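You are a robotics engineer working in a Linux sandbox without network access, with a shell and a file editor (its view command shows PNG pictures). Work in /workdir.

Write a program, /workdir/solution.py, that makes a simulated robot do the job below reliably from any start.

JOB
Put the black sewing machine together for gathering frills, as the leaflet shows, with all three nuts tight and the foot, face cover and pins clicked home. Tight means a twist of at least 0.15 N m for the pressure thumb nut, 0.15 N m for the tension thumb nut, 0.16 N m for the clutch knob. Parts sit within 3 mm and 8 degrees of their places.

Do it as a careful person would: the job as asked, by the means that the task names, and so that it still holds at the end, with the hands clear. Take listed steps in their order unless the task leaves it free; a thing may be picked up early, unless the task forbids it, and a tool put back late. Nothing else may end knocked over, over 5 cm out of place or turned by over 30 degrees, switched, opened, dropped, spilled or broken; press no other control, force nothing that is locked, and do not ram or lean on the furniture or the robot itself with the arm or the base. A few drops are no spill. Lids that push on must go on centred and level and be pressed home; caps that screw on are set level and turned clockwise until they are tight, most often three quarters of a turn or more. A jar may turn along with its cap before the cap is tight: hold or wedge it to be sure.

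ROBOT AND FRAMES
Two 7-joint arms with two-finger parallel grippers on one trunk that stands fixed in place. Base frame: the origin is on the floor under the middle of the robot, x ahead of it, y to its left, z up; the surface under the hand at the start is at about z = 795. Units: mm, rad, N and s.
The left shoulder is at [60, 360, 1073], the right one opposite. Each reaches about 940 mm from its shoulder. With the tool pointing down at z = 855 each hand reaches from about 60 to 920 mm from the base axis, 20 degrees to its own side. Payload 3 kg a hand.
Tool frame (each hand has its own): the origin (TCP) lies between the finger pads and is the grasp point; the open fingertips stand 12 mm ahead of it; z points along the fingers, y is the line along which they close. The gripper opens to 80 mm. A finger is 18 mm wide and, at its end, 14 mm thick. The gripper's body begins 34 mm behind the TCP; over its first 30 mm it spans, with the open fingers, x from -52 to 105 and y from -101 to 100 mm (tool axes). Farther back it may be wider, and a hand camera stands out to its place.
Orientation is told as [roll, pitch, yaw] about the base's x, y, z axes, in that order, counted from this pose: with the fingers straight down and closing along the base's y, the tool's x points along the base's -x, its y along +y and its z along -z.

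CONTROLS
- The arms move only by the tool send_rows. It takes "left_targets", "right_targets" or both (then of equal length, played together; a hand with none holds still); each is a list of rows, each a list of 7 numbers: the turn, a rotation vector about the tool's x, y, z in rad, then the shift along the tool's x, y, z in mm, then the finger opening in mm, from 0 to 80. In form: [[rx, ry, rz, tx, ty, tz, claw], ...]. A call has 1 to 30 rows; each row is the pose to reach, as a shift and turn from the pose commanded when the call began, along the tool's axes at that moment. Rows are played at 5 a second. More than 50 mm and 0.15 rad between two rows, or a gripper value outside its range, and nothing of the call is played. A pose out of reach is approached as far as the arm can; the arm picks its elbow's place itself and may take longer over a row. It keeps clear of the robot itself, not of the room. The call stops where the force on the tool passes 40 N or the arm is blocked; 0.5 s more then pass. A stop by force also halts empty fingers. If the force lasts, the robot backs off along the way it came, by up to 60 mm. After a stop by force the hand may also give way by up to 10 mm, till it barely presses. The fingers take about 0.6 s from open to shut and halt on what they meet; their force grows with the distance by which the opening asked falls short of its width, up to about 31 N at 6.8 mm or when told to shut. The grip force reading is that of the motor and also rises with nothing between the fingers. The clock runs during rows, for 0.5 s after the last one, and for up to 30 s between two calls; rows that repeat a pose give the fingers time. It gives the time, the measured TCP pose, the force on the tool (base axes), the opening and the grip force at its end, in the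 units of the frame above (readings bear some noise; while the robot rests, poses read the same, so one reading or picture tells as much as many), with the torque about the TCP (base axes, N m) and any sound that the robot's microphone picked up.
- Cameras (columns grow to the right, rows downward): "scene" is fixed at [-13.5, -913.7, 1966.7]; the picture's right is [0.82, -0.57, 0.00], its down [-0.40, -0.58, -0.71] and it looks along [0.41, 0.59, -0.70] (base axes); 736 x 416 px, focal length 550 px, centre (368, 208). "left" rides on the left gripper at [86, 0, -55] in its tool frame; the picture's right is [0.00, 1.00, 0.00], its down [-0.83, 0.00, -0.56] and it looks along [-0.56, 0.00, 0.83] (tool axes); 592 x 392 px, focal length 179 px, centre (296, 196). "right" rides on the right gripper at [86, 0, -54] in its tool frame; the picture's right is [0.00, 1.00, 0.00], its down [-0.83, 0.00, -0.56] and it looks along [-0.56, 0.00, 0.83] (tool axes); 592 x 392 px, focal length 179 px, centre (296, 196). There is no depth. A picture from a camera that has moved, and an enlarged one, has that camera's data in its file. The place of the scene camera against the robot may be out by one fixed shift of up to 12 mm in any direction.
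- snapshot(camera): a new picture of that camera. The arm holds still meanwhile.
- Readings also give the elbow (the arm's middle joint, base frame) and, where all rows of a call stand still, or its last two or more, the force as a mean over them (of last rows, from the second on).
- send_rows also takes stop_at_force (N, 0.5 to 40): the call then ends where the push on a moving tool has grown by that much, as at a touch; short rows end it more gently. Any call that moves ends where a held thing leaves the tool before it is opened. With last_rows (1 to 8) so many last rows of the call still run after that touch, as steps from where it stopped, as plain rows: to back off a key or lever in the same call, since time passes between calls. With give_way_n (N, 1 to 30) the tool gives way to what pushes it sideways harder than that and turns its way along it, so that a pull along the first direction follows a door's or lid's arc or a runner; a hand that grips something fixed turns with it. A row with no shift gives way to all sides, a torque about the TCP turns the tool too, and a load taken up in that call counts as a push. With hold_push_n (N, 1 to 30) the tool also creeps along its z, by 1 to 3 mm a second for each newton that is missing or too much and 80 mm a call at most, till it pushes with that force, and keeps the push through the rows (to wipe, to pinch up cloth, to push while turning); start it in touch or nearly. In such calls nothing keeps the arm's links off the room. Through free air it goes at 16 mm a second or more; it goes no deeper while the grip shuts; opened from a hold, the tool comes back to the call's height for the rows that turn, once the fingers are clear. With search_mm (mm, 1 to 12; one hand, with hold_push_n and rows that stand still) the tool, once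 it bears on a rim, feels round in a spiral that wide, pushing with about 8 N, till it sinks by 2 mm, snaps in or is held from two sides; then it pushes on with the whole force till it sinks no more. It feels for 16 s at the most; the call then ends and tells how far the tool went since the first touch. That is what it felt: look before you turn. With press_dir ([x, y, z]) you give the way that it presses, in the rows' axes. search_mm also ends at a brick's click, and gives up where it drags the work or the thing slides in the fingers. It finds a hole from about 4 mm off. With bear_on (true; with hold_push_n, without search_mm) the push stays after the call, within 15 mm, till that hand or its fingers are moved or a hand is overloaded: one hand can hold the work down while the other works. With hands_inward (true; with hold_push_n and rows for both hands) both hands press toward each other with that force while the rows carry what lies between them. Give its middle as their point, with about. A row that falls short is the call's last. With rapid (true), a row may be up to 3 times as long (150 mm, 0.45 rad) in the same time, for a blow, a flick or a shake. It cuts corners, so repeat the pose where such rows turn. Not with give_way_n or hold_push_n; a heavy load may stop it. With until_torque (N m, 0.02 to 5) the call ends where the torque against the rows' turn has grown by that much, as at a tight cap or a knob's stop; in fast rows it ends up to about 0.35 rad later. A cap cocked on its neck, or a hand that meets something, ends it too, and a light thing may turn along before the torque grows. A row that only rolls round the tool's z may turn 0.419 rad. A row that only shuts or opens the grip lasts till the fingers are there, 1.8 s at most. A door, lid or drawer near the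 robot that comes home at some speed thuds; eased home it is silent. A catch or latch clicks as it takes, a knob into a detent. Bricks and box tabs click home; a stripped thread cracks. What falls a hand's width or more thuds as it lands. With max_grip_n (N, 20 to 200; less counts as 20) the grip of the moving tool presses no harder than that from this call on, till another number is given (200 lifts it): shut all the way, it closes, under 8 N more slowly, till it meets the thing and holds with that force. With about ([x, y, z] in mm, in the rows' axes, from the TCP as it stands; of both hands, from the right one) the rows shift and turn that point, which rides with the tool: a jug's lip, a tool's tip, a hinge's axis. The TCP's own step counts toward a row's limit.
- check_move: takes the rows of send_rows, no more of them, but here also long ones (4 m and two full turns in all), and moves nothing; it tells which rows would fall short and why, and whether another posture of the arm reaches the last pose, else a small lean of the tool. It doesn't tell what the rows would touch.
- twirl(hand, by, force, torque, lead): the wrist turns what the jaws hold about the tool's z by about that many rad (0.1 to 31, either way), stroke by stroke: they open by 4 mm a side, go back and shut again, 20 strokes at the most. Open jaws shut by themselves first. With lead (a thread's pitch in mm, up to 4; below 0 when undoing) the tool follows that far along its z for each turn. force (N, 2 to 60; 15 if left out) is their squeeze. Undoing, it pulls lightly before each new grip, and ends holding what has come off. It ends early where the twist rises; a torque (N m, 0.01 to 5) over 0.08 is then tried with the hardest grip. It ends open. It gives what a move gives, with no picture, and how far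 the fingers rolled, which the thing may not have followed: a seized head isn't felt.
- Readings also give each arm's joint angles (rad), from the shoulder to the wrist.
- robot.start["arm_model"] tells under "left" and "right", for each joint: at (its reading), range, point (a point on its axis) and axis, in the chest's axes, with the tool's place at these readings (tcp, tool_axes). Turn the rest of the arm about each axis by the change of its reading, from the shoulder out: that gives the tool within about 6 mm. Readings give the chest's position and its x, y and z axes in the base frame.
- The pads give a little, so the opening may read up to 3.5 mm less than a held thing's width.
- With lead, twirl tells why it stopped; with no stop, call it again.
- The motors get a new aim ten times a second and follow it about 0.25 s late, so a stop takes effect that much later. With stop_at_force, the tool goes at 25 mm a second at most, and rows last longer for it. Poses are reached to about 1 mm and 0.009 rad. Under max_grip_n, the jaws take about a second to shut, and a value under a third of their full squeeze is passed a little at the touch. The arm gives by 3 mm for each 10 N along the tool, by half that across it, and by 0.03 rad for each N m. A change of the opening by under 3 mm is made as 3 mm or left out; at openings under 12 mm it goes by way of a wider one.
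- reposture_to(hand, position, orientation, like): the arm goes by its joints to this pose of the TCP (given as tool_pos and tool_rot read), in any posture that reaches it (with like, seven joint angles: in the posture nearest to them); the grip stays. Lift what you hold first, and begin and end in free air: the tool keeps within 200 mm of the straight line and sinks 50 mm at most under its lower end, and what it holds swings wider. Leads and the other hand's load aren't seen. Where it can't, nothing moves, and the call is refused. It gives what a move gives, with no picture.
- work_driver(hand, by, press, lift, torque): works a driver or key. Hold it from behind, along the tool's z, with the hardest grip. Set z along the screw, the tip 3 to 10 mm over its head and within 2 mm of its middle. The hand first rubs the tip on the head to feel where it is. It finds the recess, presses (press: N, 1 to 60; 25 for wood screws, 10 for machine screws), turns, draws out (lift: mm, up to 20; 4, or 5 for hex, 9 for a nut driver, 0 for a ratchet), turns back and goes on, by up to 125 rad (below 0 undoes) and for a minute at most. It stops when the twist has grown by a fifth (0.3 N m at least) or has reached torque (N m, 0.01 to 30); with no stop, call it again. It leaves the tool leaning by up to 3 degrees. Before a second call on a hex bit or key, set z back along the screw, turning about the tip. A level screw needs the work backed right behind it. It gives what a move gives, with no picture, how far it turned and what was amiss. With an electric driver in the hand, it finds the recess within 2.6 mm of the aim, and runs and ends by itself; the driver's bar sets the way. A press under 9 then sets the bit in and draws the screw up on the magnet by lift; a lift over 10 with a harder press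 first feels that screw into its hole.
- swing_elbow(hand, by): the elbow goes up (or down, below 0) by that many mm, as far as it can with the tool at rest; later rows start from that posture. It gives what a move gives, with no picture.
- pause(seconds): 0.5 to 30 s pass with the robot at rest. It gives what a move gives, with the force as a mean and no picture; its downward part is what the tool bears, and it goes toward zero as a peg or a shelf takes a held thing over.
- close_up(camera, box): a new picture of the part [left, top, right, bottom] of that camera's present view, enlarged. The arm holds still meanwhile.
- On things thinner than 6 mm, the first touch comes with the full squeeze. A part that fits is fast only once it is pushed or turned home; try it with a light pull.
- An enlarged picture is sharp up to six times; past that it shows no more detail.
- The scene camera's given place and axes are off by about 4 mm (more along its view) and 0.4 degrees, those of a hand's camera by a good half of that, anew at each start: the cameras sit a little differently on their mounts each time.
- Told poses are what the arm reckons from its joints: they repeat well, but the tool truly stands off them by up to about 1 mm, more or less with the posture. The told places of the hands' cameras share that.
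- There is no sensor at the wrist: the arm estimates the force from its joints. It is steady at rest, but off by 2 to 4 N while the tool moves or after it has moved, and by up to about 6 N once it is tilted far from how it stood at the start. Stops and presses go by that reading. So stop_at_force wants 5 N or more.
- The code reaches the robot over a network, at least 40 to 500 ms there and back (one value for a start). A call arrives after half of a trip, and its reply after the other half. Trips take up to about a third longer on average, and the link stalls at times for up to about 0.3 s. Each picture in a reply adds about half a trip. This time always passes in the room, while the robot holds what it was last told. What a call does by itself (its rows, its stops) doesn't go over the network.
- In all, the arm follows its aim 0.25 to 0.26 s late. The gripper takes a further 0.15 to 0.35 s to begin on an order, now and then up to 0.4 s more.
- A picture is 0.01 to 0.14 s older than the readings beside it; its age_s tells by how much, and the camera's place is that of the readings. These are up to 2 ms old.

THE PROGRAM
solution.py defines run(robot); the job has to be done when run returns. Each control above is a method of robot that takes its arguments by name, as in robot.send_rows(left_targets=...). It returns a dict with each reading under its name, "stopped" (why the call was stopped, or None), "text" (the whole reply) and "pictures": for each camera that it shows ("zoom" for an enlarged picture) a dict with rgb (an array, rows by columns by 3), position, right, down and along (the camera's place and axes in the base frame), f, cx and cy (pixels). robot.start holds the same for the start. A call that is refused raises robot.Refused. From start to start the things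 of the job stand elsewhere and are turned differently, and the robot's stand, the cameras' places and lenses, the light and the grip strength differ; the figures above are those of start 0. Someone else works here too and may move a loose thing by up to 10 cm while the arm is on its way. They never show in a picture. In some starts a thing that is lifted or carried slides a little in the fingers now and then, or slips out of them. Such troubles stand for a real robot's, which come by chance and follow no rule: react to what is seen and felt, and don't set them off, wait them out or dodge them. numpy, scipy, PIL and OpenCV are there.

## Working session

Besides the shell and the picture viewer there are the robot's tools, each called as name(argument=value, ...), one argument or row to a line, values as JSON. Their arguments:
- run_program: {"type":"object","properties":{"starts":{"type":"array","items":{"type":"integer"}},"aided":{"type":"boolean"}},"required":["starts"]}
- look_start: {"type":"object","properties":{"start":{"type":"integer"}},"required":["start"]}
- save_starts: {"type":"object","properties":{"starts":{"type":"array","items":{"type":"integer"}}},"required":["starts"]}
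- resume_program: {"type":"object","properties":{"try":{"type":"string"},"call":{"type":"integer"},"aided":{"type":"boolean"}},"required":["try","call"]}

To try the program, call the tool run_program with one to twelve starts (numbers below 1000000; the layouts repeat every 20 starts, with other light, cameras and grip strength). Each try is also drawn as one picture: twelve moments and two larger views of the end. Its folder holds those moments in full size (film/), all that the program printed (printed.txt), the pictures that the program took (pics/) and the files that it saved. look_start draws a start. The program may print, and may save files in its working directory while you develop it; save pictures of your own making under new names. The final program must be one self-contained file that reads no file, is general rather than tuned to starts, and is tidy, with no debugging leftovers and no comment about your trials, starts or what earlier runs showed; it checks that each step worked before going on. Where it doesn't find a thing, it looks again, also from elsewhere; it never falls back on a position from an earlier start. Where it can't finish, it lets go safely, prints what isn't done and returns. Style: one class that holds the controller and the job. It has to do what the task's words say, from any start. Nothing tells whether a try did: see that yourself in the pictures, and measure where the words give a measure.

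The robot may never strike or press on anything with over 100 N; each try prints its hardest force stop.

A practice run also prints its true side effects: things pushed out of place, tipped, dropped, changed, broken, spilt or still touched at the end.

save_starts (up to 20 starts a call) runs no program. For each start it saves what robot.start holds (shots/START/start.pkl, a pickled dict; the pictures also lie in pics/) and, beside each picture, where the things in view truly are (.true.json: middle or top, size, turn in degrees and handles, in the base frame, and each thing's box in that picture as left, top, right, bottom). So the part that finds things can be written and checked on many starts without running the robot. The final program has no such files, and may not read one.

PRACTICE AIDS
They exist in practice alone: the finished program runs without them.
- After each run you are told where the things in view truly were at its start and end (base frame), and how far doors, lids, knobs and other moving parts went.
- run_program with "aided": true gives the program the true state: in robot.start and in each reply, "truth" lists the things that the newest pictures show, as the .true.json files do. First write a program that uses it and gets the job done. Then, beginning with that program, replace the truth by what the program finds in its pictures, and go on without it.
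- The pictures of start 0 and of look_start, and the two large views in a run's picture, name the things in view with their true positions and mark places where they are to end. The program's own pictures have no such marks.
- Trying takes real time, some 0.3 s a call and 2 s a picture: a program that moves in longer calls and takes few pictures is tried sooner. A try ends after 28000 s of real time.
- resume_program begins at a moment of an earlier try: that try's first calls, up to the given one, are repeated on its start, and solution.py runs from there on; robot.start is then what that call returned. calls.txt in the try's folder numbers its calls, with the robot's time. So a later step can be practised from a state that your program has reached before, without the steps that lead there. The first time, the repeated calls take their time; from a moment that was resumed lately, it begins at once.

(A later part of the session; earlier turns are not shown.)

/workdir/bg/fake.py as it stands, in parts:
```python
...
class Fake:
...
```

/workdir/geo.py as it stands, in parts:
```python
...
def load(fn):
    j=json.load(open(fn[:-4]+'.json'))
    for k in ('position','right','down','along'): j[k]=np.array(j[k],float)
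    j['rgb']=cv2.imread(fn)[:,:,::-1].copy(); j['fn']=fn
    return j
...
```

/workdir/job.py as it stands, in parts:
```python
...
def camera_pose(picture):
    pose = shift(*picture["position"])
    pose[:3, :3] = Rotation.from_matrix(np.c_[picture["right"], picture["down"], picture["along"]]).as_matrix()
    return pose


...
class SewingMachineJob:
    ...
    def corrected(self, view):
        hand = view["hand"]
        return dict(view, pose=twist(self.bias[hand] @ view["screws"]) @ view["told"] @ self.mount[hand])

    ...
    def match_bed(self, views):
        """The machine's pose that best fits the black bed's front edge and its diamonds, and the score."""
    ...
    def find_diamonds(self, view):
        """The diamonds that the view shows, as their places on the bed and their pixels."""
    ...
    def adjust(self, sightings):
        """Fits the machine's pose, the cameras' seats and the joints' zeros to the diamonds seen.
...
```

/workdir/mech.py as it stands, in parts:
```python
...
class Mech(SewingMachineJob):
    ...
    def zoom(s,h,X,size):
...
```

View /workdir/runs/036_start315/film.png

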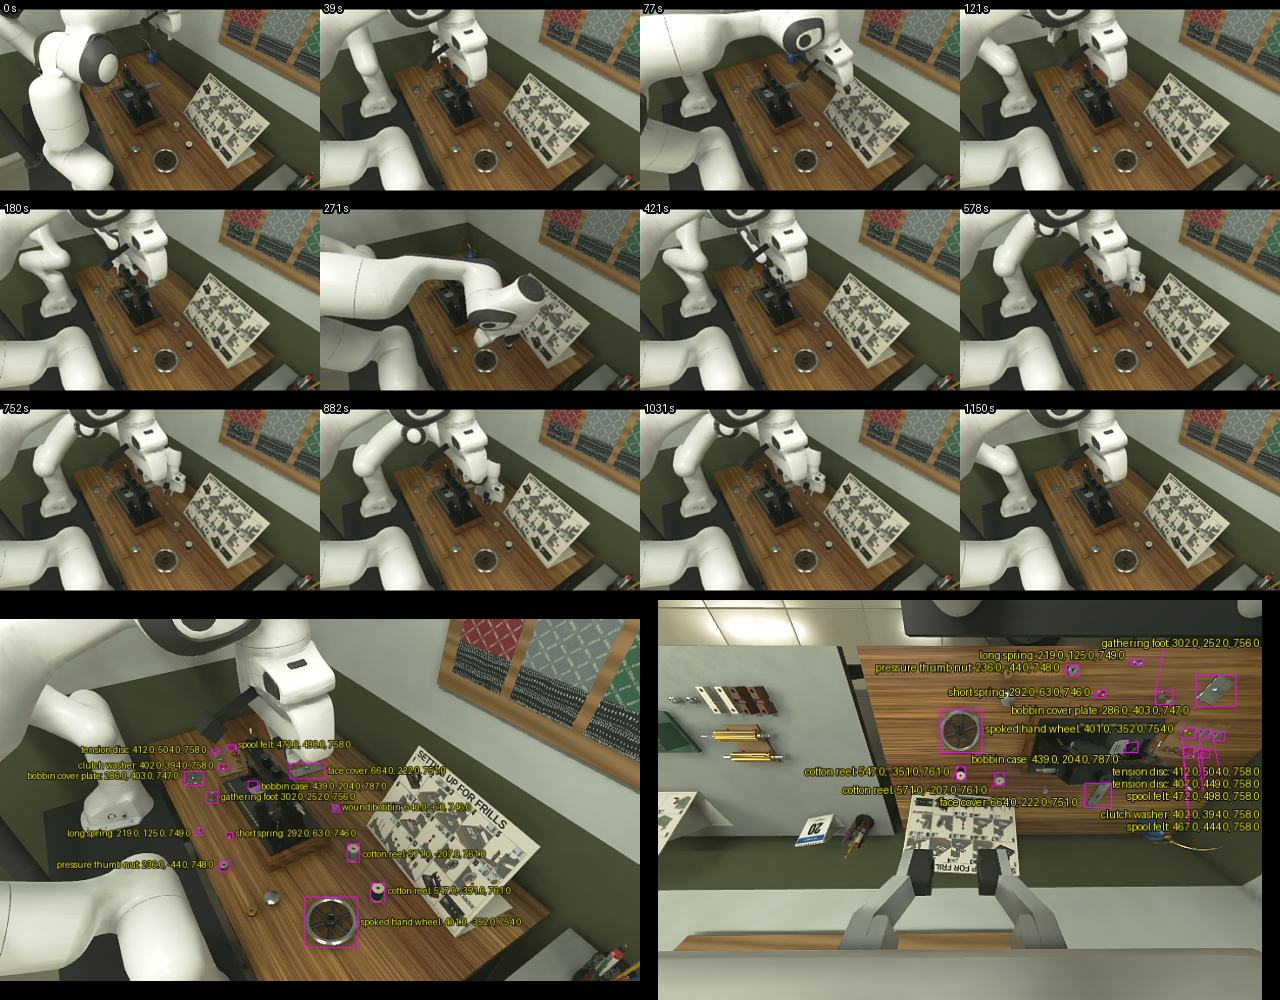

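```bash
cd /workdir; sed -n '/def obstacles/,$p' src/c_motion.py
```

```text
    def obstacles(self, skip=()):
        boxes = [b for name, boxes in self.fixed.items() if name not in skip for b in boxes]
        return boxes + [self.part_box(part) for name, part in self.parts.items() if name not in skip]

    @contextmanager
    def supposing(self, **changes):
        """For a while, parts stand elsewhere in the map, or with None are gone from it."""
        parts = self.parts
        self.parts = {name: part for name, part in {**parts, **changes}.items() if part}
        try:
            yield
        finally:
            self.parts = parts

    @staticmethod
    def part_box(part):
        x, y, z = KINDS[part["kind"]]["size"]
        return box((-x, 8 if part["kind"] == "foot" else x), (-y, y), (0, z), part["pose"])

    @staticmethod
    def box_gap(middles, radii, boxes):
        """The least gap between balls (posture, ball, 3) and boxes, for each posture."""
        gap = np.full(len(middles), np.inf)
        for pose, half in boxes:
            out = np.abs((middles - pose[:3, 3]) @ pose[:3, :3]) - half
            apart = np.sqrt((np.maximum(out, 0) ** 2).sum(2)) + np.minimum(out.max(2), 0)
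            gap = np.minimum(gap, (apart - radii).min(1))
        return gap

    @staticmethod
    def ball_gap(middles, radii, others, other_radii):
        apart = np.linalg.norm(middles[:, :, None] - others[:, None], axis=3)
        return (apart - radii[:, None] - other_radii).min((1, 2))

    def hand_balls(self, hand, tools, claw=None, fingers=True, load=True):
        """Middles (pose, ball, 3) and radii of the hand and its load at these tool poses."""
        finger = FINGER + (0, (self.claw[hand] if claw is None else claw) / 2, 0, 0)
        balls = np.vstack([HAND] + [finger, finger * (1, -1, 1, 1)] * fingers + [self.load[hand]] * (fingers and load))
        return spread(tools, balls[:, :3]), balls[:, 3]

    def arm_balls(self, hand, q):
        arm, links = self.arms[hand], self.links(hand, q)
        moved = links[:, arm["link"]]
        middles = (moved[..., :3, :3] @ arm["middle"][..., None])[..., 0] + moved[..., :3, 3]
        return middles, arm["radius"], links[:, 7] @ arm["tool"]

    def gap(self, hand, q, with_hand=True):
        """How far the arm is from the room, the other arm and itself, for each posture."""
        link = self.arms[hand]["link"]
        arm, radii, tools = self.arm_balls(hand, q)
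        body, body_radii = self.hand_balls(hand, tools, fingers=with_hand)
        far, far_radii, far_tool = self.arm_balls(other(hand), self.joints(other(hand)) if with_hand else PARK)
        far_body, far_body_radii = self.hand_balls(other(hand), far_tool)
        far = np.hstack([far, far_body[:, ::3]])
        far_radii = np.r_[far_radii + 25 * (link > 0), far_body_radii[::3] + 40]
        outer = np.hstack([arm[:, link >= 5], body]), np.r_[radii[link >= 5], body_radii]
        fore = (link == 4) | (link == 5) & (radii < 40)
        gaps = [self.box_gap(arm[:, link > 2], radii[link > 2], self.obstacles()),
                self.ball_gap(*outer, arm[:, link <= 2], radii[link <= 2] + 30),
                self.ball_gap(body[:, :len(HAND) - 2], body_radii[:len(HAND) - 2], arm[:, fore], radii[fore]),
                self.ball_gap(np.hstack([arm, body[:, ::3]]), np.r_[radii, body_radii[::3]], far, far_radii),
                self.box_gap(body, body_radii, self.obstacles() if with_hand else self.fixed["stand"])]
        barred = (np.abs(np.atleast_2d(q)[:, None] - self.barred[hand]).max(2) < 0.2).any(1)
        return np.where(barred, -1, np.min(gaps, axis=0))

    def inland(self, hand, q):
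        """How far the tool is inside the table's front and left edges, for each posture."""
        x, y, _ = (inv(self.machine) @ self.tools(hand, q))[:, :3, 3].T
        return np.minimum(x - TABLE_FRONT, TABLE_LEFT - y)

    def hand_gap(self, hand, way, claw=None, skip=()):
        """How close the hand comes to anything on its way; its fingers may touch the things to skip."""
        poses = way[:1] + [p for a, b in zip(way, way[1:]) for p in self.between(a, b, 15, 0.3)]
        fingers = self.box_gap(*self.hand_balls(hand, poses, claw, load=False), self.obstacles(skip))
        return min(fingers.min(), self.box_gap(*self.hand_balls(hand, poses, fingers=False), self.obstacles()).min())

    # ---------------------------------------------------------------- planning

    def seeds(self, count):
        return USUAL + self.random.uniform(-1, 1, (count, 7)) * (1.8, 1.2, 1.8, 0.7, 2.4, 1.2, 2.6)

    def posture(self, hand, poses, wide=False):
        """The best posture at the first pose from which the arm can run through the others, and its cost."""
        low, high = self.arms[hand]["limits"]
        start, found = self.joints(hand), np.array(self.found[hand])
        tools = self.tools(hand, found)
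        alike = np.linalg.norm((tools - poses[0]) * (100, 100, 100, 1), axis=(1, 2)).argsort()[:4]
        seeds = [start, found[alike], self.seeds(32)] + [self.random.uniform(low, high, (300, 7))] * wide
        first, good = self.solve(hand, poses[0], np.vstack(seeds))
        first = q = first[good]
        gap, room = np.full(len(q), np.inf), np.full(len(q), np.inf)
        for pose in [poses[0]] + [p for a, b in zip(poses, poses[1:]) for p in self.between(a, b, 60, 0.5)]:
            if len(q):
                q, good = self.solve(hand, pose, q, 7)
                gap = np.minimum(gap, np.where(good, self.gap(hand, q, with_hand=False), -np.inf))
                room = np.minimum(room, np.minimum(q - low, high - q).min(1))
        cost = (0.25 * np.linalg.norm((first - start) * (1, 1, 1, 1, 0.7, 0.7, 0.4), axis=1)
                + 0.3 * np.linalg.norm((first - USUAL) * (0.8, 1, 0.8, 0, 0.8, 0, 0.2), axis=1)
                + np.maximum(0, 60 - gap) / 15 + np.maximum(0, 14 - gap) + 8 * np.maximum(0, 0.3 - room)
                + 3 * (first[:, 5] < 0.15))
        cost[(gap < 0) | (room < 0.05)] = np.inf
        if not np.isfinite(cost).any():
            return None, np.inf
        self.found[hand] = self.found[hand][-600:] + [first[cost.argmin()]]
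        return first[cost.argmin()], cost.min()

    def slack(self, hand, poses):
        """By how much the stretched arm is longer than it needs to be, for each pose of the tool."""
        x, y, z, _ = (inv(poses) @ np.r_[self.arms[hand]["point"][0], 1]).T
        return 716 - np.hypot(np.hypot(x, y) - 88, z + 210)

    def choose(self, hand, ways, claw=None, skip=(), need=0.6):
        """Of several ways (lists of tool poses) the best one that is clear, as cost, way and first posture."""
        gaps = np.array([self.hand_gap(hand, way, claw, skip) if self.slack(hand, way).min() > 0 else -np.inf
                         for way in ways])
        best = np.inf, None, None
        for wide in (False, True):
            for k in np.argsort(-gaps)[:40]:
                misses = [untwist(inv(pose) @ ways[k][1 % len(ways[k])]) for pose in self.mishaps[hand]]
                mishaps = sum(np.abs(miss / (0.4, 0.4, 0.4, 60, 60, 110)).max() < 1 for miss in misses)
                tight = max(0, 20 - gaps[k]) / 6 + 4 * mishaps
                if gaps[k] >= need and tight + 1.2 < best[0]:
                    q, cost = self.posture(hand, ways[k], wide)
                    if cost + tight < best[0]:
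                        best = cost + tight, ways[k], q
            if best[0] < 6:
                break
        return best

    @staticmethod
    def between(a, b, step, angle):
        """Poses on the straight way from a to b, b included."""
        way = untwist(inv(a) @ b)
        count = int(max(1, np.ceil(np.linalg.norm(way[3:]) / step), np.ceil(np.linalg.norm(way[:3]) / angle)))
        return [a @ twist(way * k / count) for k in range(1, count + 1)]

    def route(self, hand, goal, over_table):
        """Postures that lead to the goal with straight runs of the joints clear of everything."""
        def gap(q):
            return np.minimum(self.gap(hand, q), self.inland(hand, q) - 10) if over_table else self.gap(hand, q)

        start = self.joints(hand)
        ends = gap([start, goal])

        def free(a, b):
            q = np.linspace(a, b, int(np.abs(b - a).max() / 0.04) + 2)
            need = [end - 3 + 50 * np.maximum(0, np.abs(q - at).max(1) - 0.1) for end, at in zip(ends, (start, goal))]
            need = np.minimum(20, np.min(need, axis=0))
            return all((gap(q[k::4]) >= need[k::4]).all() for k in (2, 0, 1, 3) if len(q) > k)

        def drawn(q, back, height):
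            tool = self.tools(hand, q)[0] @ shift(z=-back)
            moved, good = self.solve(hand, shift(z=max(0, height - tool[2, 3])) @ tool, q, 15)
            return moved[0] if good[0] else q

        def shortest(path):
            if len(path) < 3:
                return path
            far = next(k for k in range(len(path) - 1, 0, -1) if k == 1 or free(path[0], path[k]))
            return path[:1] + shortest(path[far:])

        def finished(path):
            return self.lowered(hand, path, gap, free) if hand in self.held else path

        if free(start, goal):
            return finished([start, goal])
        trees = [[[start]], [[goal]]]
        low, high = self.arms[hand]["limits"] + np.array([[0.1], [-0.1]])
        aims = [drawn(q, 0, 1130) for q in (start, goal, (start + goal) / 2)] + [PARK]
        near = [drawn(q, back, 0) for back in (50, 120) for q in (goal, start, (start + goal) / 2)]
        first = near * (hand in self.held) + aims + self.trail[hand][::-1] + aims
        for k in range(300 if over_table else 900):
            scatter = min(1.2, 0.15 + k / 200)
            aim = first[k] if k < len(first) else np.clip(aims[k % 4] + self.random.normal(0, scatter, 7), low, high)
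            if gap(aim)[0] < 20:
                continue
            joined = []
            for tree in trees:
                closest = sorted(tree, key=lambda path: np.linalg.norm(path[-1] - aim))[:2]
                path = next((path for path in closest if free(path[-1], aim)), None)
                if path:
                    tree.append(path + [aim])
                    joined.append(tree[-1])
            if len(joined) == 2:
                return finished(shortest(joined[0] + joined[1][-2::-1]))
        return None

    def lowered(self, hand, path, gap, free):
        """The path, led through other postures where these carry the load by a shorter, lower or more level way."""
        count, ends = 400, self.tools(hand, [path[0], path[-1]])
        share = self.random.uniform(0, 1, (count, 1))
        seeds = path[0] + share * self.random.choice((0, 0.5, 1, 1), (count, 1)) * (path[-1] - path[0])
        tools = self.tools(hand, seeds)
        tools[:, :3, 3] = ends[0, :3, 3] + share * (ends[1] - ends[0])[:3, 3] + self.random.normal(0, 110, (count, 3))
        tools[:, 2, 3] = np.maximum(tools[:, 2, 3] - 40, self.machine[2, 3] + TABLE + HOVER + 20)
        q, good = self.solve(hand, tools, seeds, 14)
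        along = np.vstack([np.linspace(a, b, 5)[1:-1] for a, b in pairwise(path)])
        low, high = self.arms[hand]["limits"]
        q = q[good & (np.minimum(q - low, high - q).min(1) > 0.1)]
        nodes = np.vstack([path, along, q[gap(q) > 22][:70]] if len(q) else [path, along])
        i, j = np.triu_indices(len(nodes), 1)
        cost = np.full((len(nodes),) * 2, np.inf)
        cost[i, j] = self.burden(hand, nodes[i], nodes[j])
        clear = cache(lambda a, b: free(nodes[a], nodes[b]))
        for _ in range(400):
            chain, before = [len(path) - 1], dijkstra(cost, False, 0, True)[1]
            while chain[0] > 0:
                chain.insert(0, before[chain[0]])
            if chain[0] < 0:
                break
            blocked = next((run for run in map(sorted, pairwise(chain)) if not clear(*run)), None)
            if blocked is None:
                return [path[0], *nodes[chain[1:-1]], path[-1]]
            cost[tuple(blocked)] = np.inf
        return path

    def burden(self, hand, a, b):
        """For straight runs of the joints from a to b, their length, weighed by how the load would fall on the way.

        It falls the worse, the higher and the more tilted it is, and over the machine or by the table's edge.
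        """
        tools = self.tools(hand, np.linspace(a, b, 8).reshape(-1, 7))
        loads = (inv(self.machine) @ tools @ inv(self.held[hand][1])).reshape(8, -1, 4, 4)
        x, y, z = np.moveaxis(loads[..., :3, 3], -1, 0)
        height = z - TABLE - HOVER
        weight = (100 + np.maximum(height, -10 * height) + 200 * (1 - loads[..., 2, 2] ** 2)
                  + 100 * ((abs(x) < 120) & (abs(y) < 210)) + 2 * np.maximum(0, TABLE_FRONT + 110 - x))
        length = np.linalg.norm(np.diff([x, y, z], axis=1), axis=0) + 10 * abs(b - a).max(1) + 8
        blocked = self.box_gap(spread(tools, HAND[[0, 13, 24, -9], :3]), 20, self.fixed["machine"]) < 0
        return np.where(blocked.reshape(8, -1).any(0), np.inf, (length * (weight[1:] + weight[:-1])).sum(0))

    # ---------------------------------------------------------------- moving

    def call(self, control, hand, **arguments):
        self.aim.pop(hand, None)
        if control != "send_rows":
            arguments["hand"] = hand
        self.now = getattr(self.robot, control)(**arguments)
        self.heard += str(self.now.get("heard", ""))
        if hand in self.held and self.now[hand + "_opening"] < self.pinch[hand] - 3.5:
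            self.let_go(hand, None)
            self.grip(hand, self.pinch[hand] + 5)
            raise RuntimeError("it slipped out of the fingers")
        return self.now

    def plain(self, hand, a, b):
        """Whether reposture_to will run the joints straight from a to b."""
        tools = self.tools(hand, np.linspace(a, b, 9))
        places = tools[:, :3, 3]
        upright = (tools[:, :3, :3] @ tools[0, 2, :3])[:, 2].min() > np.cos(np.radians(16))
        return (np.linalg.norm(places - np.linspace(places[0], places[-1], 9), axis=1).max() < 120
                and places[:, 2].min() > places[[0, -1], 2].min() - 30 and np.abs(b - a)[:6].max() < 1.6
                and (upright or not len(self.load[hand])))

    def travel(self, hand, goal):
        """Takes the arm to the posture through free air, with the other arm out of the way."""
        self.withdraw(hand)
        if goal is not PARK:
            self.park(other(hand))
        for _ in range(4):
            path = hand in self.held and self.route(hand, goal, True) or self.route(hand, goal, False)
            if path is None:
                return False
            self.trail[hand] = [] if goal is PARK else (self.trail[hand] + path)[-12:]
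            if all(self.run_joints(hand, a, b, b is goal) for a, b in zip(path, path[1:])):
                return True
        return False

    def run_joints(self, hand, a, b, last):
        """Runs the joints straight from a to b, piece by piece; tells whether the arm followed."""
        longest = np.inf
        while (rest := np.abs(b - a).max()) > 1e-6:
            shares = min(1, longest / rest) * 0.85 ** np.arange(40)
            share = next(k for k in shares if self.plain(hand, a, a + (b - a) * k))
            q = a + (b - a) * share
            pose = self.tools(hand, q)[0]
            try:
                self.call("reposture_to", hand, position=pose[:3, 3].tolist(),
                          orientation=roll_pitch_yaw(pose @ DOWN), like=q.tolist())
            except self.robot.Refused:
                if share * rest > 0.4:
                    longest = 0.7 * share * rest
                    continue
                if not self.may_go(hand, pose, min(10, self.gap(hand, [a, q]).min() - 5)):
                    self.bar(hand, q)
                    return False
                self.move(hand, self.slant(hand) @ pose, 15)
            a = q
            if self.now["stopped"]:
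                self.bar(hand, a)
                raise RuntimeError(f"the {hand} arm was stopped on its way")
            self.aim[hand] = pose
            if np.abs(self.joints(hand) - a).max() > 0.5 and not (last and np.abs(b - a).max() <= 1e-6):
                self.bar(hand, a)
                return False
        return True

    def bar(self, hand, q):
        """Keeps later plans away from a posture that the arm did not take as asked."""
        if np.abs(q - PARK).max() > 0.25:
            self.barred[hand] = np.vstack([self.barred[hand][-7:], q])

    def mishap(self, hand, what):
        """Ends the present attempt, and lets later plans prefer other poses of this hand."""
        self.mishaps[hand] = self.mishaps[hand][-5:] + [self.tool(hand)]
        self.bar(hand, (self.trail[hand] or [PARK])[-1])
        raise RuntimeError(f"the {hand} hand {what}")

    def withdraw(self, hand):
        """Backs the hand out of a tight place by the way that it came in, without turning it."""
        while self.exits[hand]:
            place = self.exits[hand].pop()[:3, 3]
            if not any(self.slide(hand, place - self.tool(hand)[:3, 3], step, stop_at_force=25) for step in (8, 3)):
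                raise RuntimeError(f"the {hand} hand is caught")

    def may_go(self, hand, pose, need=10):
        """Whether the tool can go straight to the pose and keep so far from everything."""
        q = self.joints(hand)
        for between in self.between(self.tool(hand), pose, 25, 0.3):
            q, good = self.solve(hand, between, q, 8)
            if not good[0] or self.gap(hand, q)[0] < need or self.slack(hand, between) < 0:
                return False
        return True

    def park(self, hand):
        if np.abs(self.joints(hand) - PARK).max() > 0.3 and not self.travel(hand, PARK):
            raise RuntimeError(f"the {hand} arm has no free way back")

    def play(self, hand, rows, **options):
        """Sends rows (turn and shift) and keeps track of the pose that the arm is told to hold."""
        here = self.aim.get(hand, self.told(hand))
        targets = [[*map(float, row), self.claw[hand]] for row in rows]
        stopped = self.call("send_rows", hand, **{hand + "_targets": targets}, **options)["stopped"]
        way = np.array(rows[-1], float)
        if "out of reach" in self.now["text"] and np.linalg.norm((here @ twist(way) - self.told(hand))[:3, 3]) > 4:
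            self.mishap(hand, "fell short")
        if stopped and "row's line" in stopped and way[3:].any():
            way *= (inv(here) @ self.told(hand))[:3, 3] @ way[3:] / (way[3:] @ way[3:])
        elif stopped or "hold_push_n" in options:
            return not stopped
        self.aim[hand] = here @ twist(way)
        return not stopped

    def move(self, hand, pose, step=30, **options):
        """Moves the tool straight to the pose; tells whether it got there without a stop."""
        here = self.aim.get(hand, self.told(hand))
        rows = [untwist(inv(here) @ p) for p in self.between(here, inv(self.slant(hand)) @ pose, step, 0.12)]
        return self.play(hand, rows[:30], **options) and (len(rows) <= 30 or self.move(hand, pose, step, **options))

    def slide(self, hand, vector, step=30, **options):
        """Shifts the tool by the vector, in rows of so many mm; tells whether it got there without a stop."""
        return self.move(hand, shift(*vector) @ self.slant(hand) @ self.aim.get(hand, self.told(hand)), step, **options)

    def reach(self, hand, pose, step=30, **options):
        """Moves the tool to the pose and takes out what it then misses by."""
        if not self.move(hand, pose, step, **options):
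            self.mishap(hand, "met something")
        miss = untwist(inv(self.tool(hand)) @ pose)
        size = np.linalg.norm(miss * (50, 50, 50, 1, 1, 1))
        if size > 5:
            self.mishap(hand, "fell short")
        if size > 0.25:
            self.play(hand, [miss])

    def press(self, hand, way, force, rows=10, circle=0, **options):
        """Presses along the way with this force for so many rows, in which the tool may go round a level circle."""
        axes = self.tool(hand)[:3, :3]
        shifts = np.vstack([rim(circle, 0, rows - 1)[:, :3], 0 * Z]) @ axes
        self.play(hand, np.c_[0 * shifts, shifts], hold_push_n=force, press_dir=(way @ axes).tolist(), **options)

    def grip(self, hand, claw):
        """Sets the opening of the fingers, which may first have to come off the table; gives what it then is."""
        self.claw[hand] = float(claw)
        if not self.play(hand, np.zeros((2, 6))):
            self.slide(hand, -self.tool(hand)[:3, 2])
            self.play(hand, np.zeros((2, 6)))
        return self.now[hand + "_opening"]
```

```bash
cd /workdir; ls runs/036_start315/pics | grep zoom.png | sed -n 28,62p | tr '\n' ' '; python3 - <<'E'
import cv2,numpy as np,glob,json
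d='runs/036_start315'
fs=sorted(glob.glob(d+'/pics/*zoom.png'),key=lambda f:int(f.split('/')[-1].split('_')[0]))
calls=[l.split() for l in open(d+'/calls.txt') if 'close_up' in l]
ims=[]
for f,c in zip(fs,calls):
    n=int(c[0])
    if n in (82,85,106,110,111,113,114,132,135,155,188,196):
        im=cv2.resize(cv2.imread(f),(480,318)); cv2.putText(im,str(n),(4,16),0,0.55,(0,255,0),2); ims.append(im)
        j=json.load(open(f[:-4]+'.json')); print(n,np.round(j['position']),np.round(j['along'],2))
cv2.imwrite('v/a.png',np.vstack([np.hstack(ims[i:i+3]) for i in range(0,12,3)]))
cv2.imwrite('v/b.png',np.vstack([np.hstack([cv2.imread(f'{d}/film/{a}.png'),cv2.imread(f'{d}/film/{b}.png')]) for a,b in (('04_180s','06_421s'),('07_578s','09_882s'))]))
E
```

```text
071_zoom.png 075_zoom.png 076_zoom.png 078_zoom.png 079_zoom.png 080_zoom.png 082_zoom.png 083_zoom.png 085_zoom.png 086_zoom.png 087_zoom.png 088_zoom.png 089_zoom.png 090_zoom.png 093_zoom.png 094_zoom.png 095_zoom.png 098_zoom.png 104_zoom.png 107_zoom.png 132_zoom.png 137_zoom.png 138_zoom.png 140_zoom.png 141_zoom.png 144_zoom.png 146_zoom.png 150_zoom.png 152_zoom.png 155_zoom.png 163_zoom.png 166_zoom.png 188_zoom.png 197_zoom.png 200_zoom.png 82 [590. 319. 861.] [-0.78 -0.21 -0.59]
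85 [649. 335. 817.] [-0.78 -0.21 -0.59]
106 [513. 265. 848.] [-0.59 -0.56 -0.57]
110 [ 300.  144. 1170.] [-0.18 -0.18 -0.97]
111 [ 300.  144. 1170.] [-0.18 -0.18 -0.97]
113 [ 630.  146. 1170.] [-0.    0.26 -0.97]
114 [ 629.  145. 1170.] [-0.    0.26 -0.97]
132 [313. 314. 889.] [-0.56  0.   -0.83]
135 [347. 312. 846.] [-0.56  0.   -0.83]
155 [ 236. -150.  888.] [ 0.49  0.28 -0.83]
188 [675.  13. 870.] [-0.66 -0.37 -0.65]
196 [725.  42. 826.] [-0.66 -0.37 -0.65]
```

View /workdir/v/a.png

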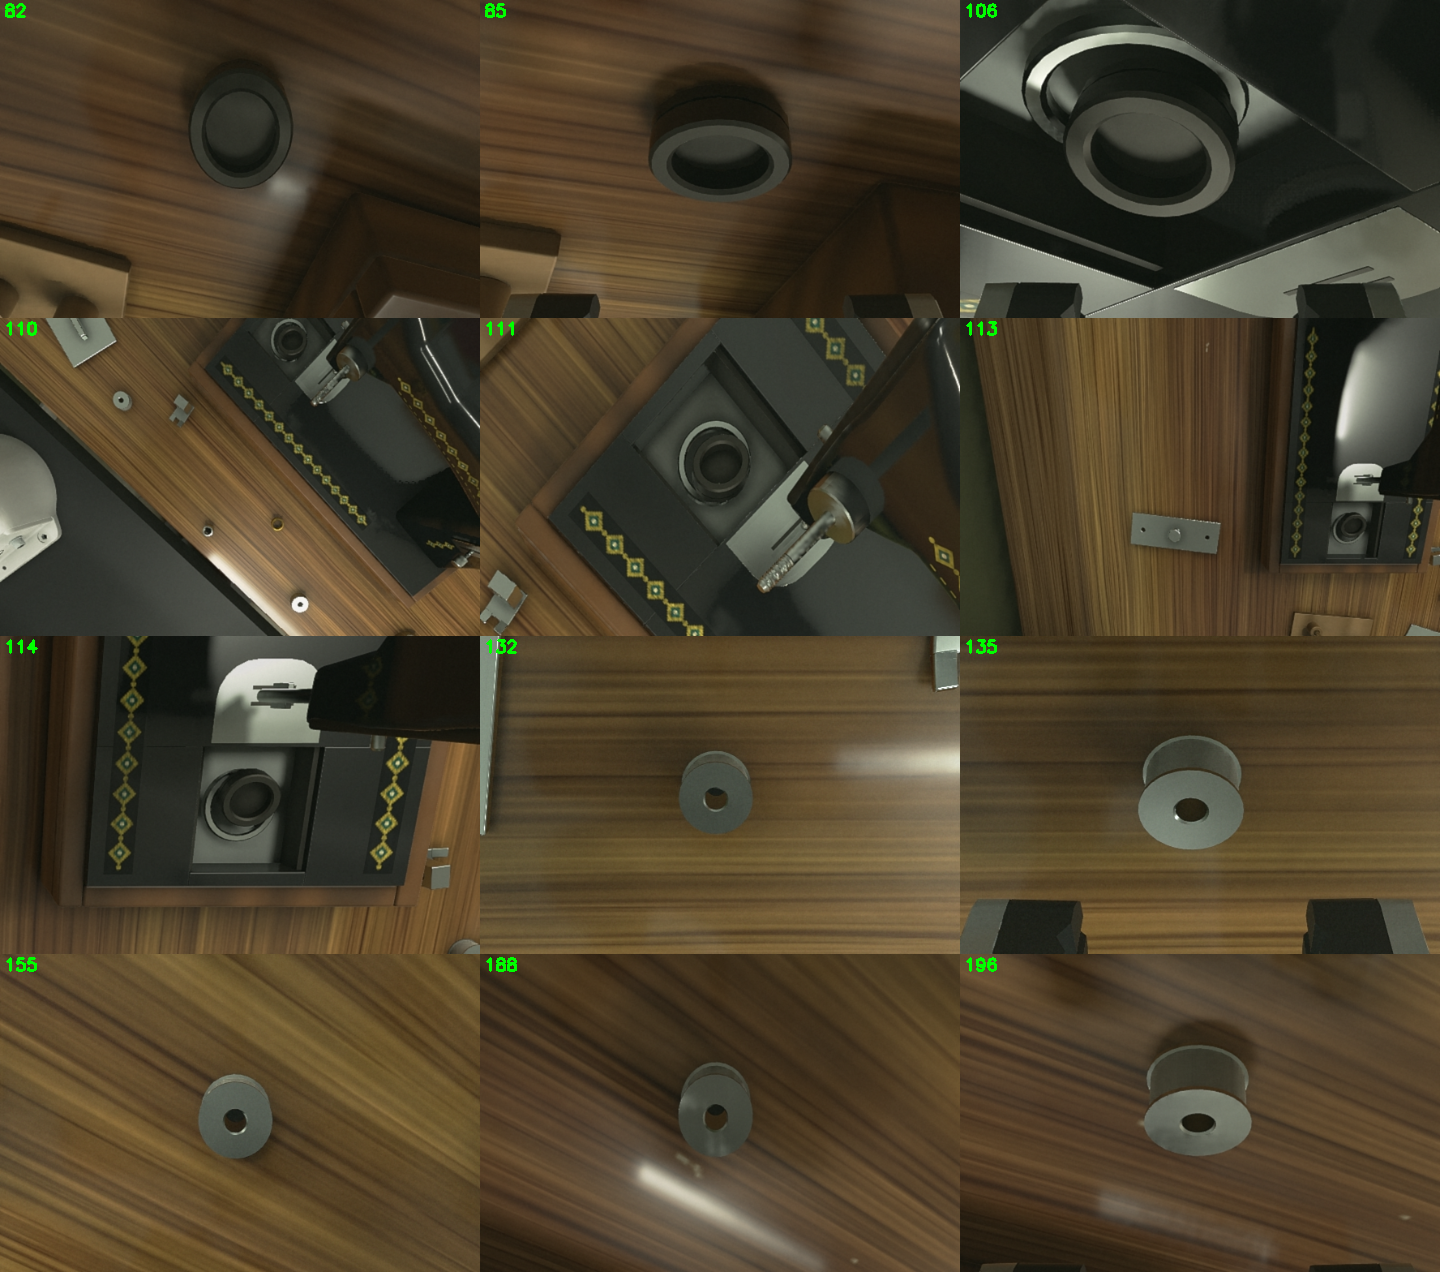

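View /workdir/v/b.png

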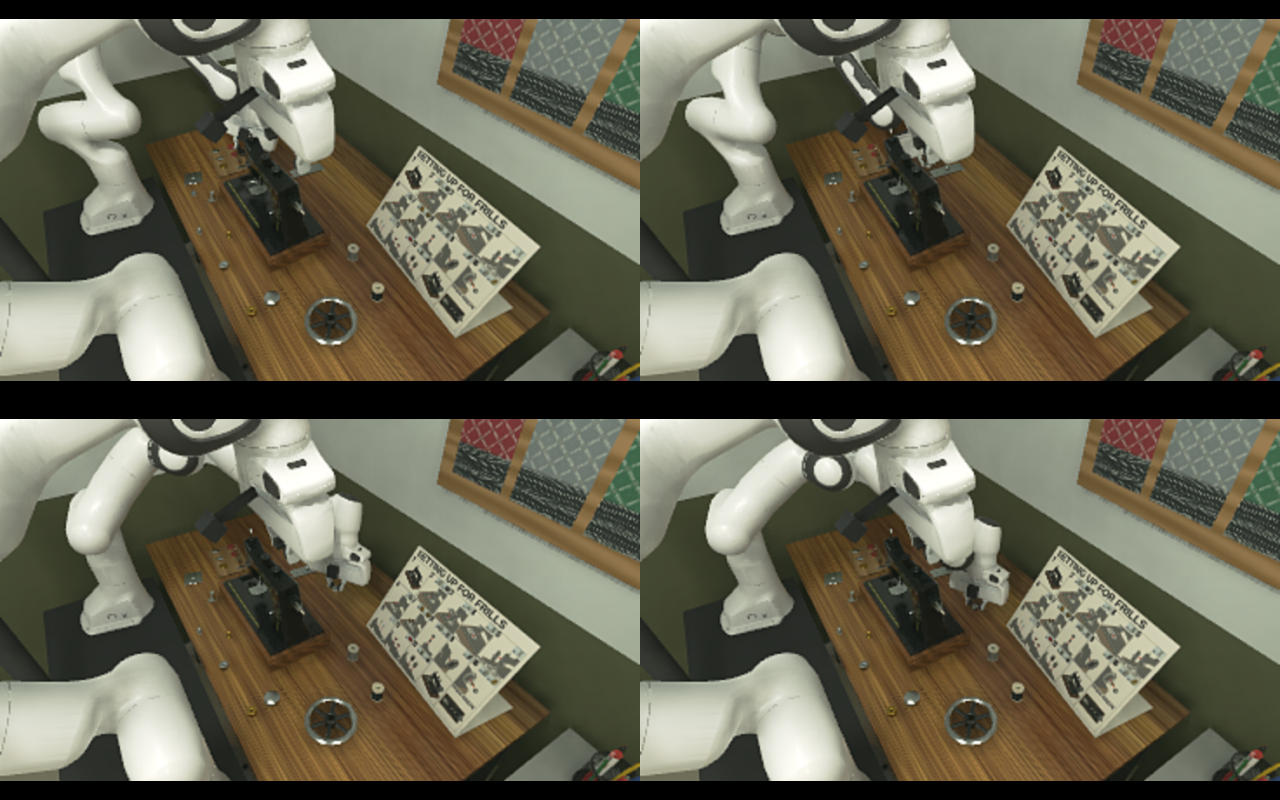

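```bash
cd /workdir; cat src/d_eyes.py; head -34 runs/036_start315/calls.txt | awk '{printf "%s:%s ",$1,$4}'; ls runs/036_start315/pics | head -30 | tr '\n' ' '; cat runs/036_start315/pics/$(ls runs/036_start315/pics | grep zoom.json | head -1)
```

```text
    # ---------------------------------------------------------------- seeing

    def shoot(self, hand, point, span):
        """An enlarged picture that is so many mm high round the point."""
        whole = self.robot.start["pictures"][hand]
        middle = np.array([whole["cx"], whole["cy"]])
        local = apply(inv(self.eye(hand)), point)
        half = middle * np.clip(whole["f"] * span / 2 / local[2] / middle[1], 1 / 6, 1)
        centre = np.clip(middle + whole["f"] * local[:2] / local[2], half, 2 * middle - half)
        zoom = self.robot.close_up(camera=hand, box=[*map(float, centre - half), *map(float, centre + half)])
        zoom = zoom["pictures"]["zoom"]
        view = dict(hand=hand, rgb=np.asarray(zoom["rgb"], np.float32), told=camera_pose(zoom), f=zoom["f"],
                    screws=self.screws(hand), centre=np.array([zoom["cx"], zoom["cy"]]) - 0.5)
        return dict(self.corrected(view), point=point, span=span, change=np.ones(view["rgb"].shape[:2], np.float32))

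    def corrected(self, view):
        hand = view["hand"]
        return dict(view, pose=twist(self.bias[hand] @ view["screws"]) @ view["told"] @ self.mount[hand])

    def eye(self, hand):
        return self.tool(hand) @ self.lens[hand] @ self.mount[hand]

    def face(self, hand, point, offsets, rolls=range(0, 360, 45)):
        """Brings the camera to the first of these offsets from the point that it can take, looking at it."""
        for offset in offsets:
            along = -unit(offset)
            right = unit(np.cross(along, X + Z))
            camera = shift(*np.add(point, offset))
            camera[:3, :3] = np.c_[right, np.cross(along, right), along]
            ways = [[camera @ turn(Z, roll) @ turn(X, -15) @ inv(self.lens[hand])] for roll in rolls]
            cost, _, q = self.choose(hand, ways, need=20)
            if cost < 8 and self.travel(hand, q):
                return True
        return False

    @staticmethod
    def gilding(points, middles):
        """1 where these points of the bed lie on one of the diamonds, else 0."""
        x, y = np.moveaxis(np.abs(points[..., None, :2] - middles[:, :2]), -1, 0)
        return ((np.abs(x + y - 5.1) < 1.7) | (np.hypot(x, y - 8.1) < 1.6)).any(-1).astype(np.float32)

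    def match_bed(self, views):
        """The machine's pose that best fits the black bed's front edge and its diamonds, and the score."""
        origin = shift(-80, 0, 0)
        points = plane(origin, (40, 210), 2)
        off_bed = (points[..., 0] < -89) | (np.abs(points[..., 1]) > 180)
        pattern = cv2.GaussianBlur(0.6 * off_bed + 1.5 * self.gilding(points, DIAMONDS), (0, 0), 0.8)
        best = 0, None
        for yaw in range(-10, 11):
            frame = shift(460, 150, BED_HEIGHT) @ turn(Z, yaw)
            points = plane(frame, (260, 620), 2)
            seen = np.fmax.reduce([yellowness(sample(view, points)) for view in views])
            seen = np.nan_to_num(seen, nan=np.nanmean(seen) / 2)
            match = cv2.matchTemplate(seen, pattern.astype(np.float32), cv2.TM_CCOEFF_NORMED)
            if match.max() > best[0]:
                corner = np.unravel_index(match.argmax(), match.shape)
                frame[:3, 3] = points[tuple(np.add(corner, np.array(pattern.shape) // 2))]
                best = match.max(), frame @ inv(origin)
        return best

    def find_diamonds(self, view):
        """The diamonds that the view shows, as their places on the bed and their pixels."""
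        middle = shift(0, 48, 0)
        rows = cv2.GaussianBlur(self.gilding(plane(middle, (80, 140), 1), DIAMONDS), (0, 0), 1)
        seen = np.nan_to_num(np.clip(yellowness(sample(view, plane(self.machine @ middle, (104, 164), 1))), 0, 80))
        match = cv2.matchTemplate(seen - cv2.blur(seen, (15, 15)), rows, cv2.TM_CCORR)
        match *= 1 - (plane(np.eye(4), (24, 24), 1) ** 2).sum(-1) / 1000
        bed = self.machine @ shift(*np.subtract(np.unravel_index(match.argmax(), match.shape), 24))
        mark = cv2.GaussianBlur(self.gilding(plane(np.eye(4), (8, 8), 1 / 3), np.zeros((1, 3))), (0, 0), 1.5)
        found = []
        for diamond in DIAMONDS:
            seen = yellowness(sample(view, plane(bed @ shift(*diamond), (14, 14), 1 / 3)))
            if not seen.std() > 4:
                continue
            match = cv2.matchTemplate(seen, mark, cv2.TM_CCOEFF_NORMED)
            i, j = np.unravel_index(match.argmax(), match.shape)
            if match[i, j] > 0.78 and 0 < min(i, j) and max(i, j) < len(match) - 1:
                peak = [k + (a - c) / (2 * (a - 2 * b + c)) for k, (a, b, c) in
                        ((i, match[i - 1:i + 2, j]), (j, match[i, j - 1:j + 2]))]
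                offset = np.r_[(np.array(peak) - len(match) // 2) / 3, 0]
                found.append([*diamond, *project(view, apply(bed, diamond + offset))])
        return np.array(found)

    def adjust(self, sightings):
        """Fits the machine's pose, the cameras' seats and the joints' zeros to the diamonds seen.

        Gives how far each sighting then misses.
        """
        guess = self.machine
        scatter = np.tile(np.repeat([0.004, 2.0, 0.0012], (3, 3, 7)), 2)

        def misses(x):
            self.machine = guess @ twist([0, 0, *x[:4]])
            for hand, own in zip(HANDS, x[4:].reshape(2, 13)):
                self.mount[hand], self.bias[hand] = twist(own[:6]), own[6:]
            out = []
            for view, found in sightings:
                view, points = self.corrected(view), apply(self.machine, found[:, :3])
                out.append((project(view, points) - found[:, 3:]) * apply(inv(view["pose"]), points)[:, 2:] / view["f"])
            return out

        def weighted(x):
            return np.concatenate([x[4:] / scatter, [(guess[2, 3] + x[3] - BED_HEIGHT) / 2]]
                                  + [miss.ravel() / 0.06 / np.sqrt(len(miss)) for miss in misses(x)])

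        fit = least_squares(weighted, np.zeros(30), loss="soft_l1", x_scale="jac")
        return np.array([np.median(np.linalg.norm(miss, axis=1)) for miss in misses(fit.x)])

    def find_machine(self):
        """Finds the machine roughly, from high above."""
        self.fixed["unknown"] = [box((200, 1500), (-1500, 1500), (0, 1045))]
        views = []
        for x, y in ((480, -30), (480, 330), (400, 150), (600, 450), (600, 150), (600, -150)):
            hand = HANDS[y < 200]
            if self.face(hand, (x, y, BED_HEIGHT), [(-40, 0, 520), (-120, 0, 480)]):
                views.append(self.shoot(hand, (x, y, BED_HEIGHT), 560))
            if len(views) > 1:
                score, self.machine = self.match_bed(views)
                if score > 0.5:
                    break
        else:
            raise RuntimeError("the machine was not found")
        del self.fixed["unknown"]
        self.fixed["leaflet"] = [box((70, 460), (-690, -70), (TABLE, 210), self.machine)]
        self.set_furniture()

    def set_furniture(self):
        for name, boxes in (("bed", BED), ("machine", MACHINE), ("room", ROOM)):
            self.fixed[name] = [box(*spans, self.machine) for spans in boxes]

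    def calibrate(self):
        """Looks at the bed's diamonds from many sides with each hand, and fits machine and hands to them."""
        sightings = []
        for hand, side in (("left", 1), ("right", -1)):
            looks = [((-30, 0, 250), (0, 180)), ((-70, 30 * side, 250), (90, -90)), ((-130, 0, 270), (180, 135, 225)),
                     ((-170, 0, 150), range(0, 360, 45)), ((-70, 170 * side, 160), range(0, 360, 45)),
                     ((70, 150, 280) if side > 0 else (60, -40, 370), (0, 90, 180, 270))]
            for offset, rolls in looks:
                point = apply(self.machine, (-71 + 50 * (offset[0] > 0), 48, 0))
                if self.face(hand, point, [offset, np.multiply(offset, 1.3)], rolls):
                    first = all(view["hand"] != hand for view, _ in sightings)
                    view = self.shoot(hand, point, 280 if first else 190)
                    found = self.find_diamonds(view)
                    if len(found) > 4:
                        sightings.append((view, found))
                        misses = self.adjust(sightings)
                        if misses.max() > 1.5:
                            sightings.pop(misses.argmax())
        if len(sightings) < 3:
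            raise RuntimeError("the machine's bed is not seen well enough")
        self.adjust(sightings)
        self.doubt = {hand: max(0, 4 - sum(view["hand"] == hand for view, _ in sightings)) for hand in HANDS}
        self.set_furniture()

    def find_leaflet(self):
        """Finds the leaflet, which stands in the arms' way, by its white margin."""
        point = apply(self.machine, (200, -420, 40))
        if self.face("right", point, [(-260, 0, 430), (-330, 0, 400), (-330, 120, 400)]):
            score, pose = self.match_leaflet([self.shoot("right", point, 700)])
            if score > 0.3:
                self.fixed["leaflet"] = [box((0, 40), (-216, 216), (0, 308), pose @ LEAFLET_SLOPE),
                                         box((130, 300), (-216, 216), (0, 200), pose)]

    def match_leaflet(self, views):
        edges = outline([(305, -213), (0, -213), (0, 213), (305, 213), (305, -213)], 0, 30)
        inside, outside = (apply(LEAFLET_SLOPE @ turn(Y, -90), edges[:, :3] + k * edges[:, 3:]) for k in (4, -8))
        papers = [self.tint(cv2.blur(view["rgb"], (3, 3)), "steel") * np.minimum(1, view["rgb"][..., 1] / 120)
                  for view in views]
        pose = self.machine @ shift(190, -390, TABLE)
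        for step in (6, 1.5):
            places = plane(pose, (25 * step, 30 * step), step).reshape(-1, 1, 3)
            tries = []
            for yaw in np.arange(-20, 21) * step / 3:
                spin = pose[:3, :3] @ turn(Z, yaw)[:3, :3]
                score = sum(np.nan_to_num(sample(view, places + inside @ spin.T, paper)
                                          - sample(view, places + outside @ spin.T, paper)).mean(1)
                            for view, paper in zip(views, papers))
                tries.append((score.max(), score.argmax(), yaw))
            score, place, yaw = max(tries)
            pose = pose @ turn(Z, yaw)
            pose[:3, 3] = places[place, 0]
        return score, pose
1:reposture_to 2:reposture_to 3:close_up 4:reposture_to 5:reposture_to 6:close_up 7:reposture_to 8:reposture_to 9:close_up 10:reposture_to 11:close_up 12:reposture_to 13:close_up 14:reposture_to 15:close_up 16:reposture_to 17:reposture_to 18:reposture_to 19:close_up 20:reposture_to 21:close_up 22:reposture_to 23:reposture_to 24:reposture_to 25:close_up 26:reposture_to 27:close_up 28:reposture_to 29:close_up 30:reposture_to 31:reposture_to 32:close_up 33:reposture_to 34:close_up 000_left.json 000_left.png 000_right.json 000_right.png 000_scene.json 000_scene.png 003_zoom.json 003_zoom.png 007_zoom.json 007_zoom.png 011_zoom.json 011_zoom.png 014_zoom.json 014_zoom.png 016_zoom.json 016_zoom.png 019_zoom.json 019_zoom.png 024_zoom.json 024_zoom.png 027_zoom.json 027_zoom.png 032_zoom.json 032_zoom.png 034_zoom.json 034_zoom.png 037_zoom.json 037_zoom.png 041_zoom.json 041_zoom.png {"position": [440.1, -29.9, 1319.8], "right": [-0.0035, 1.0, 0.0043], "down": [0.9425, 0.0019, 0.3343], "along": [0.3343, 0.0053, -0.9425], "f": 352.1, "cx": 297.2, "cy": 291.3, "age_s": 0.049}
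```

```bash
cd /workdir; cat > t_reg.py <<'E'
from fake import *
import glob,json,sys
np.set_printoptions(precision=2,suppress=True,linewidth=200)
def load(run,J,n=14):
    out=[]
    for f in sorted(glob.glob(f'runs/{run}/pics/*zoom.png'),key=lambda f:int(f.split('/')[-1].split('_')[0]))[:n]:
        z=json.load(open(f[:-4]+'.json')); z={k:np.array(v) for k,v in z.items()}
        v=dict(rgb=cv2.imread(f)[:,:,::-1].astype(np.float32),told=camera_pose(z),f=float(z['f']),screws=np.zeros((7,6)),centre=np.array([z['cx'],z['cy']])-0.5,fn=f)
        v['pose']=v['told']; out.append(v)
    return out
if __name__=='__main__':
  for run in sys.argv[1:]:
    k=int(run.split('start')[1]); F=Fake(k); J=F.J; vs=load(run,J)
    s,J.machine=J.match_bed(vs[:2]); print(run,round(s,2),J.machine[:3,3],np.degrees(np.arctan2(J.machine[1,0],J.machine[0,0])).round(1))
    sightings=[]
    for i,v in enumerate(vs[2:]):
        v['hand']='left' if i<6 else 'right'; v=J.corrected(v); found=J.find_diamonds(v)
        if len(found)>4:
            sightings.append((v,found)); ms=J.adjust(sightings); print(i,len(found),found[:,1].min().round(),found[:,1].max().round(),J.machine[:3,3],ms)
            if ms.max()>1.5: sightings.pop(ms.argmax())
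    ims=[cv2.resize(cv2.imread(v['fn']),(480,318)) for v in vs[:6]]
    cv2.imwrite('v/a.png',np.vstack([np.hstack(ims[i:i+3]) for i in (0,3)]))
E
timeout 200 python3 t_reg.py 036_start314 036_start315
```

```text
036_start314 0.82 [488.  20. 800.] 0.0
0 15 -65.0 161.0 [489.92  19.61 799.81] [0.02]
1 18 -65.0 113.0 [489.51  20.46 799.77] [0.03 0.05]
2 15 -65.0 161.0 [489.54  20.27 799.12] [0.07 0.14 0.07]
3 15 -33.0 145.0 [489.35  20.69 800.48] [0.08 0.23 0.07 0.16]
4 15 -65.0 161.0 [489.25  20.61 800.47] [0.1  0.24 0.08 0.13 0.1 ]
5 17 -49.0 161.0 [489.18  20.72 800.53] [0.14 0.26 0.23 0.16 0.12 0.48]
6 15 -65.0 161.0 [489.17  20.7  800.52] [0.14 0.26 0.23 0.16 0.13 0.49 0.03]
7 18 -16.0 161.0 [489.29  20.66 800.47] [0.11 0.23 0.19 0.15 0.12 0.63 0.33 1.15]
8 15 -65.0 161.0 [489.36  20.58 800.43] [0.2  0.21 0.13 0.14 0.19 0.75 0.34 1.14 0.52]
9 14 -33.0 145.0 [489.54  20.62 800.45] [0.35 0.17 0.13 0.19 0.32 0.87 0.77 1.06 0.74 0.5 ]
10 18 -16.0 161.0 [489.6   20.23 800.23] [0.7  0.34 0.2  0.12 0.52 1.21 0.45 0.63 0.76 0.55 0.91]
11 6 -65.0 48.0 [489.72  20.23 800.16] [0.83 0.4  0.24 0.11 0.59 1.29 0.38 0.59 0.61 0.53 0.93 0.11]
036_start315 0.87 [438.  58. 800.] 0.0
0 14 -49.0 161.0 [441.47  52.9  799.58] [0.03]
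1 17 -49.0 96.0 [439.78  54.23 799.42] [0.03 0.03]
2 14 -49.0 161.0 [440.02  54.31 798.3 ] [0.06 0.07 0.04]
3 21 -49.0 145.0 [439.56  54.36 800.07] [0.09 0.11 0.07 0.04]
4 16 -49.0 161.0 [439.39  54.31 800.16] [0.14 0.12 0.18 0.13 0.31]
5 16 -49.0 161.0 [439.35  54.4  800.2 ] [0.23 0.14 0.22 0.16 0.25 0.23]
6 14 -49.0 161.0 [439.35  54.4  800.2 ] [0.22 0.14 0.21 0.16 0.25 0.23 0.04]
7 18 -16.0 129.0 [439.46  54.36 800.16] [0.15 0.14 0.14 0.15 0.35 0.33 0.33 1.08]
8 14 -49.0 161.0 [439.54  54.3  800.11] [0.24 0.15 0.14 0.14 0.38 0.39 0.43 0.87 0.38]
9 20 -49.0 145.0 [439.7   54.3  800.17] [0.33 0.22 0.13 0.22 0.54 0.48 0.8  0.84 0.68 0.49]
10 15 -49.0 161.0 [439.74  54.15 800.07] [0.39 0.29 0.15 0.22 0.64 0.65 0.43 0.65 0.78 0.57 0.59]
```

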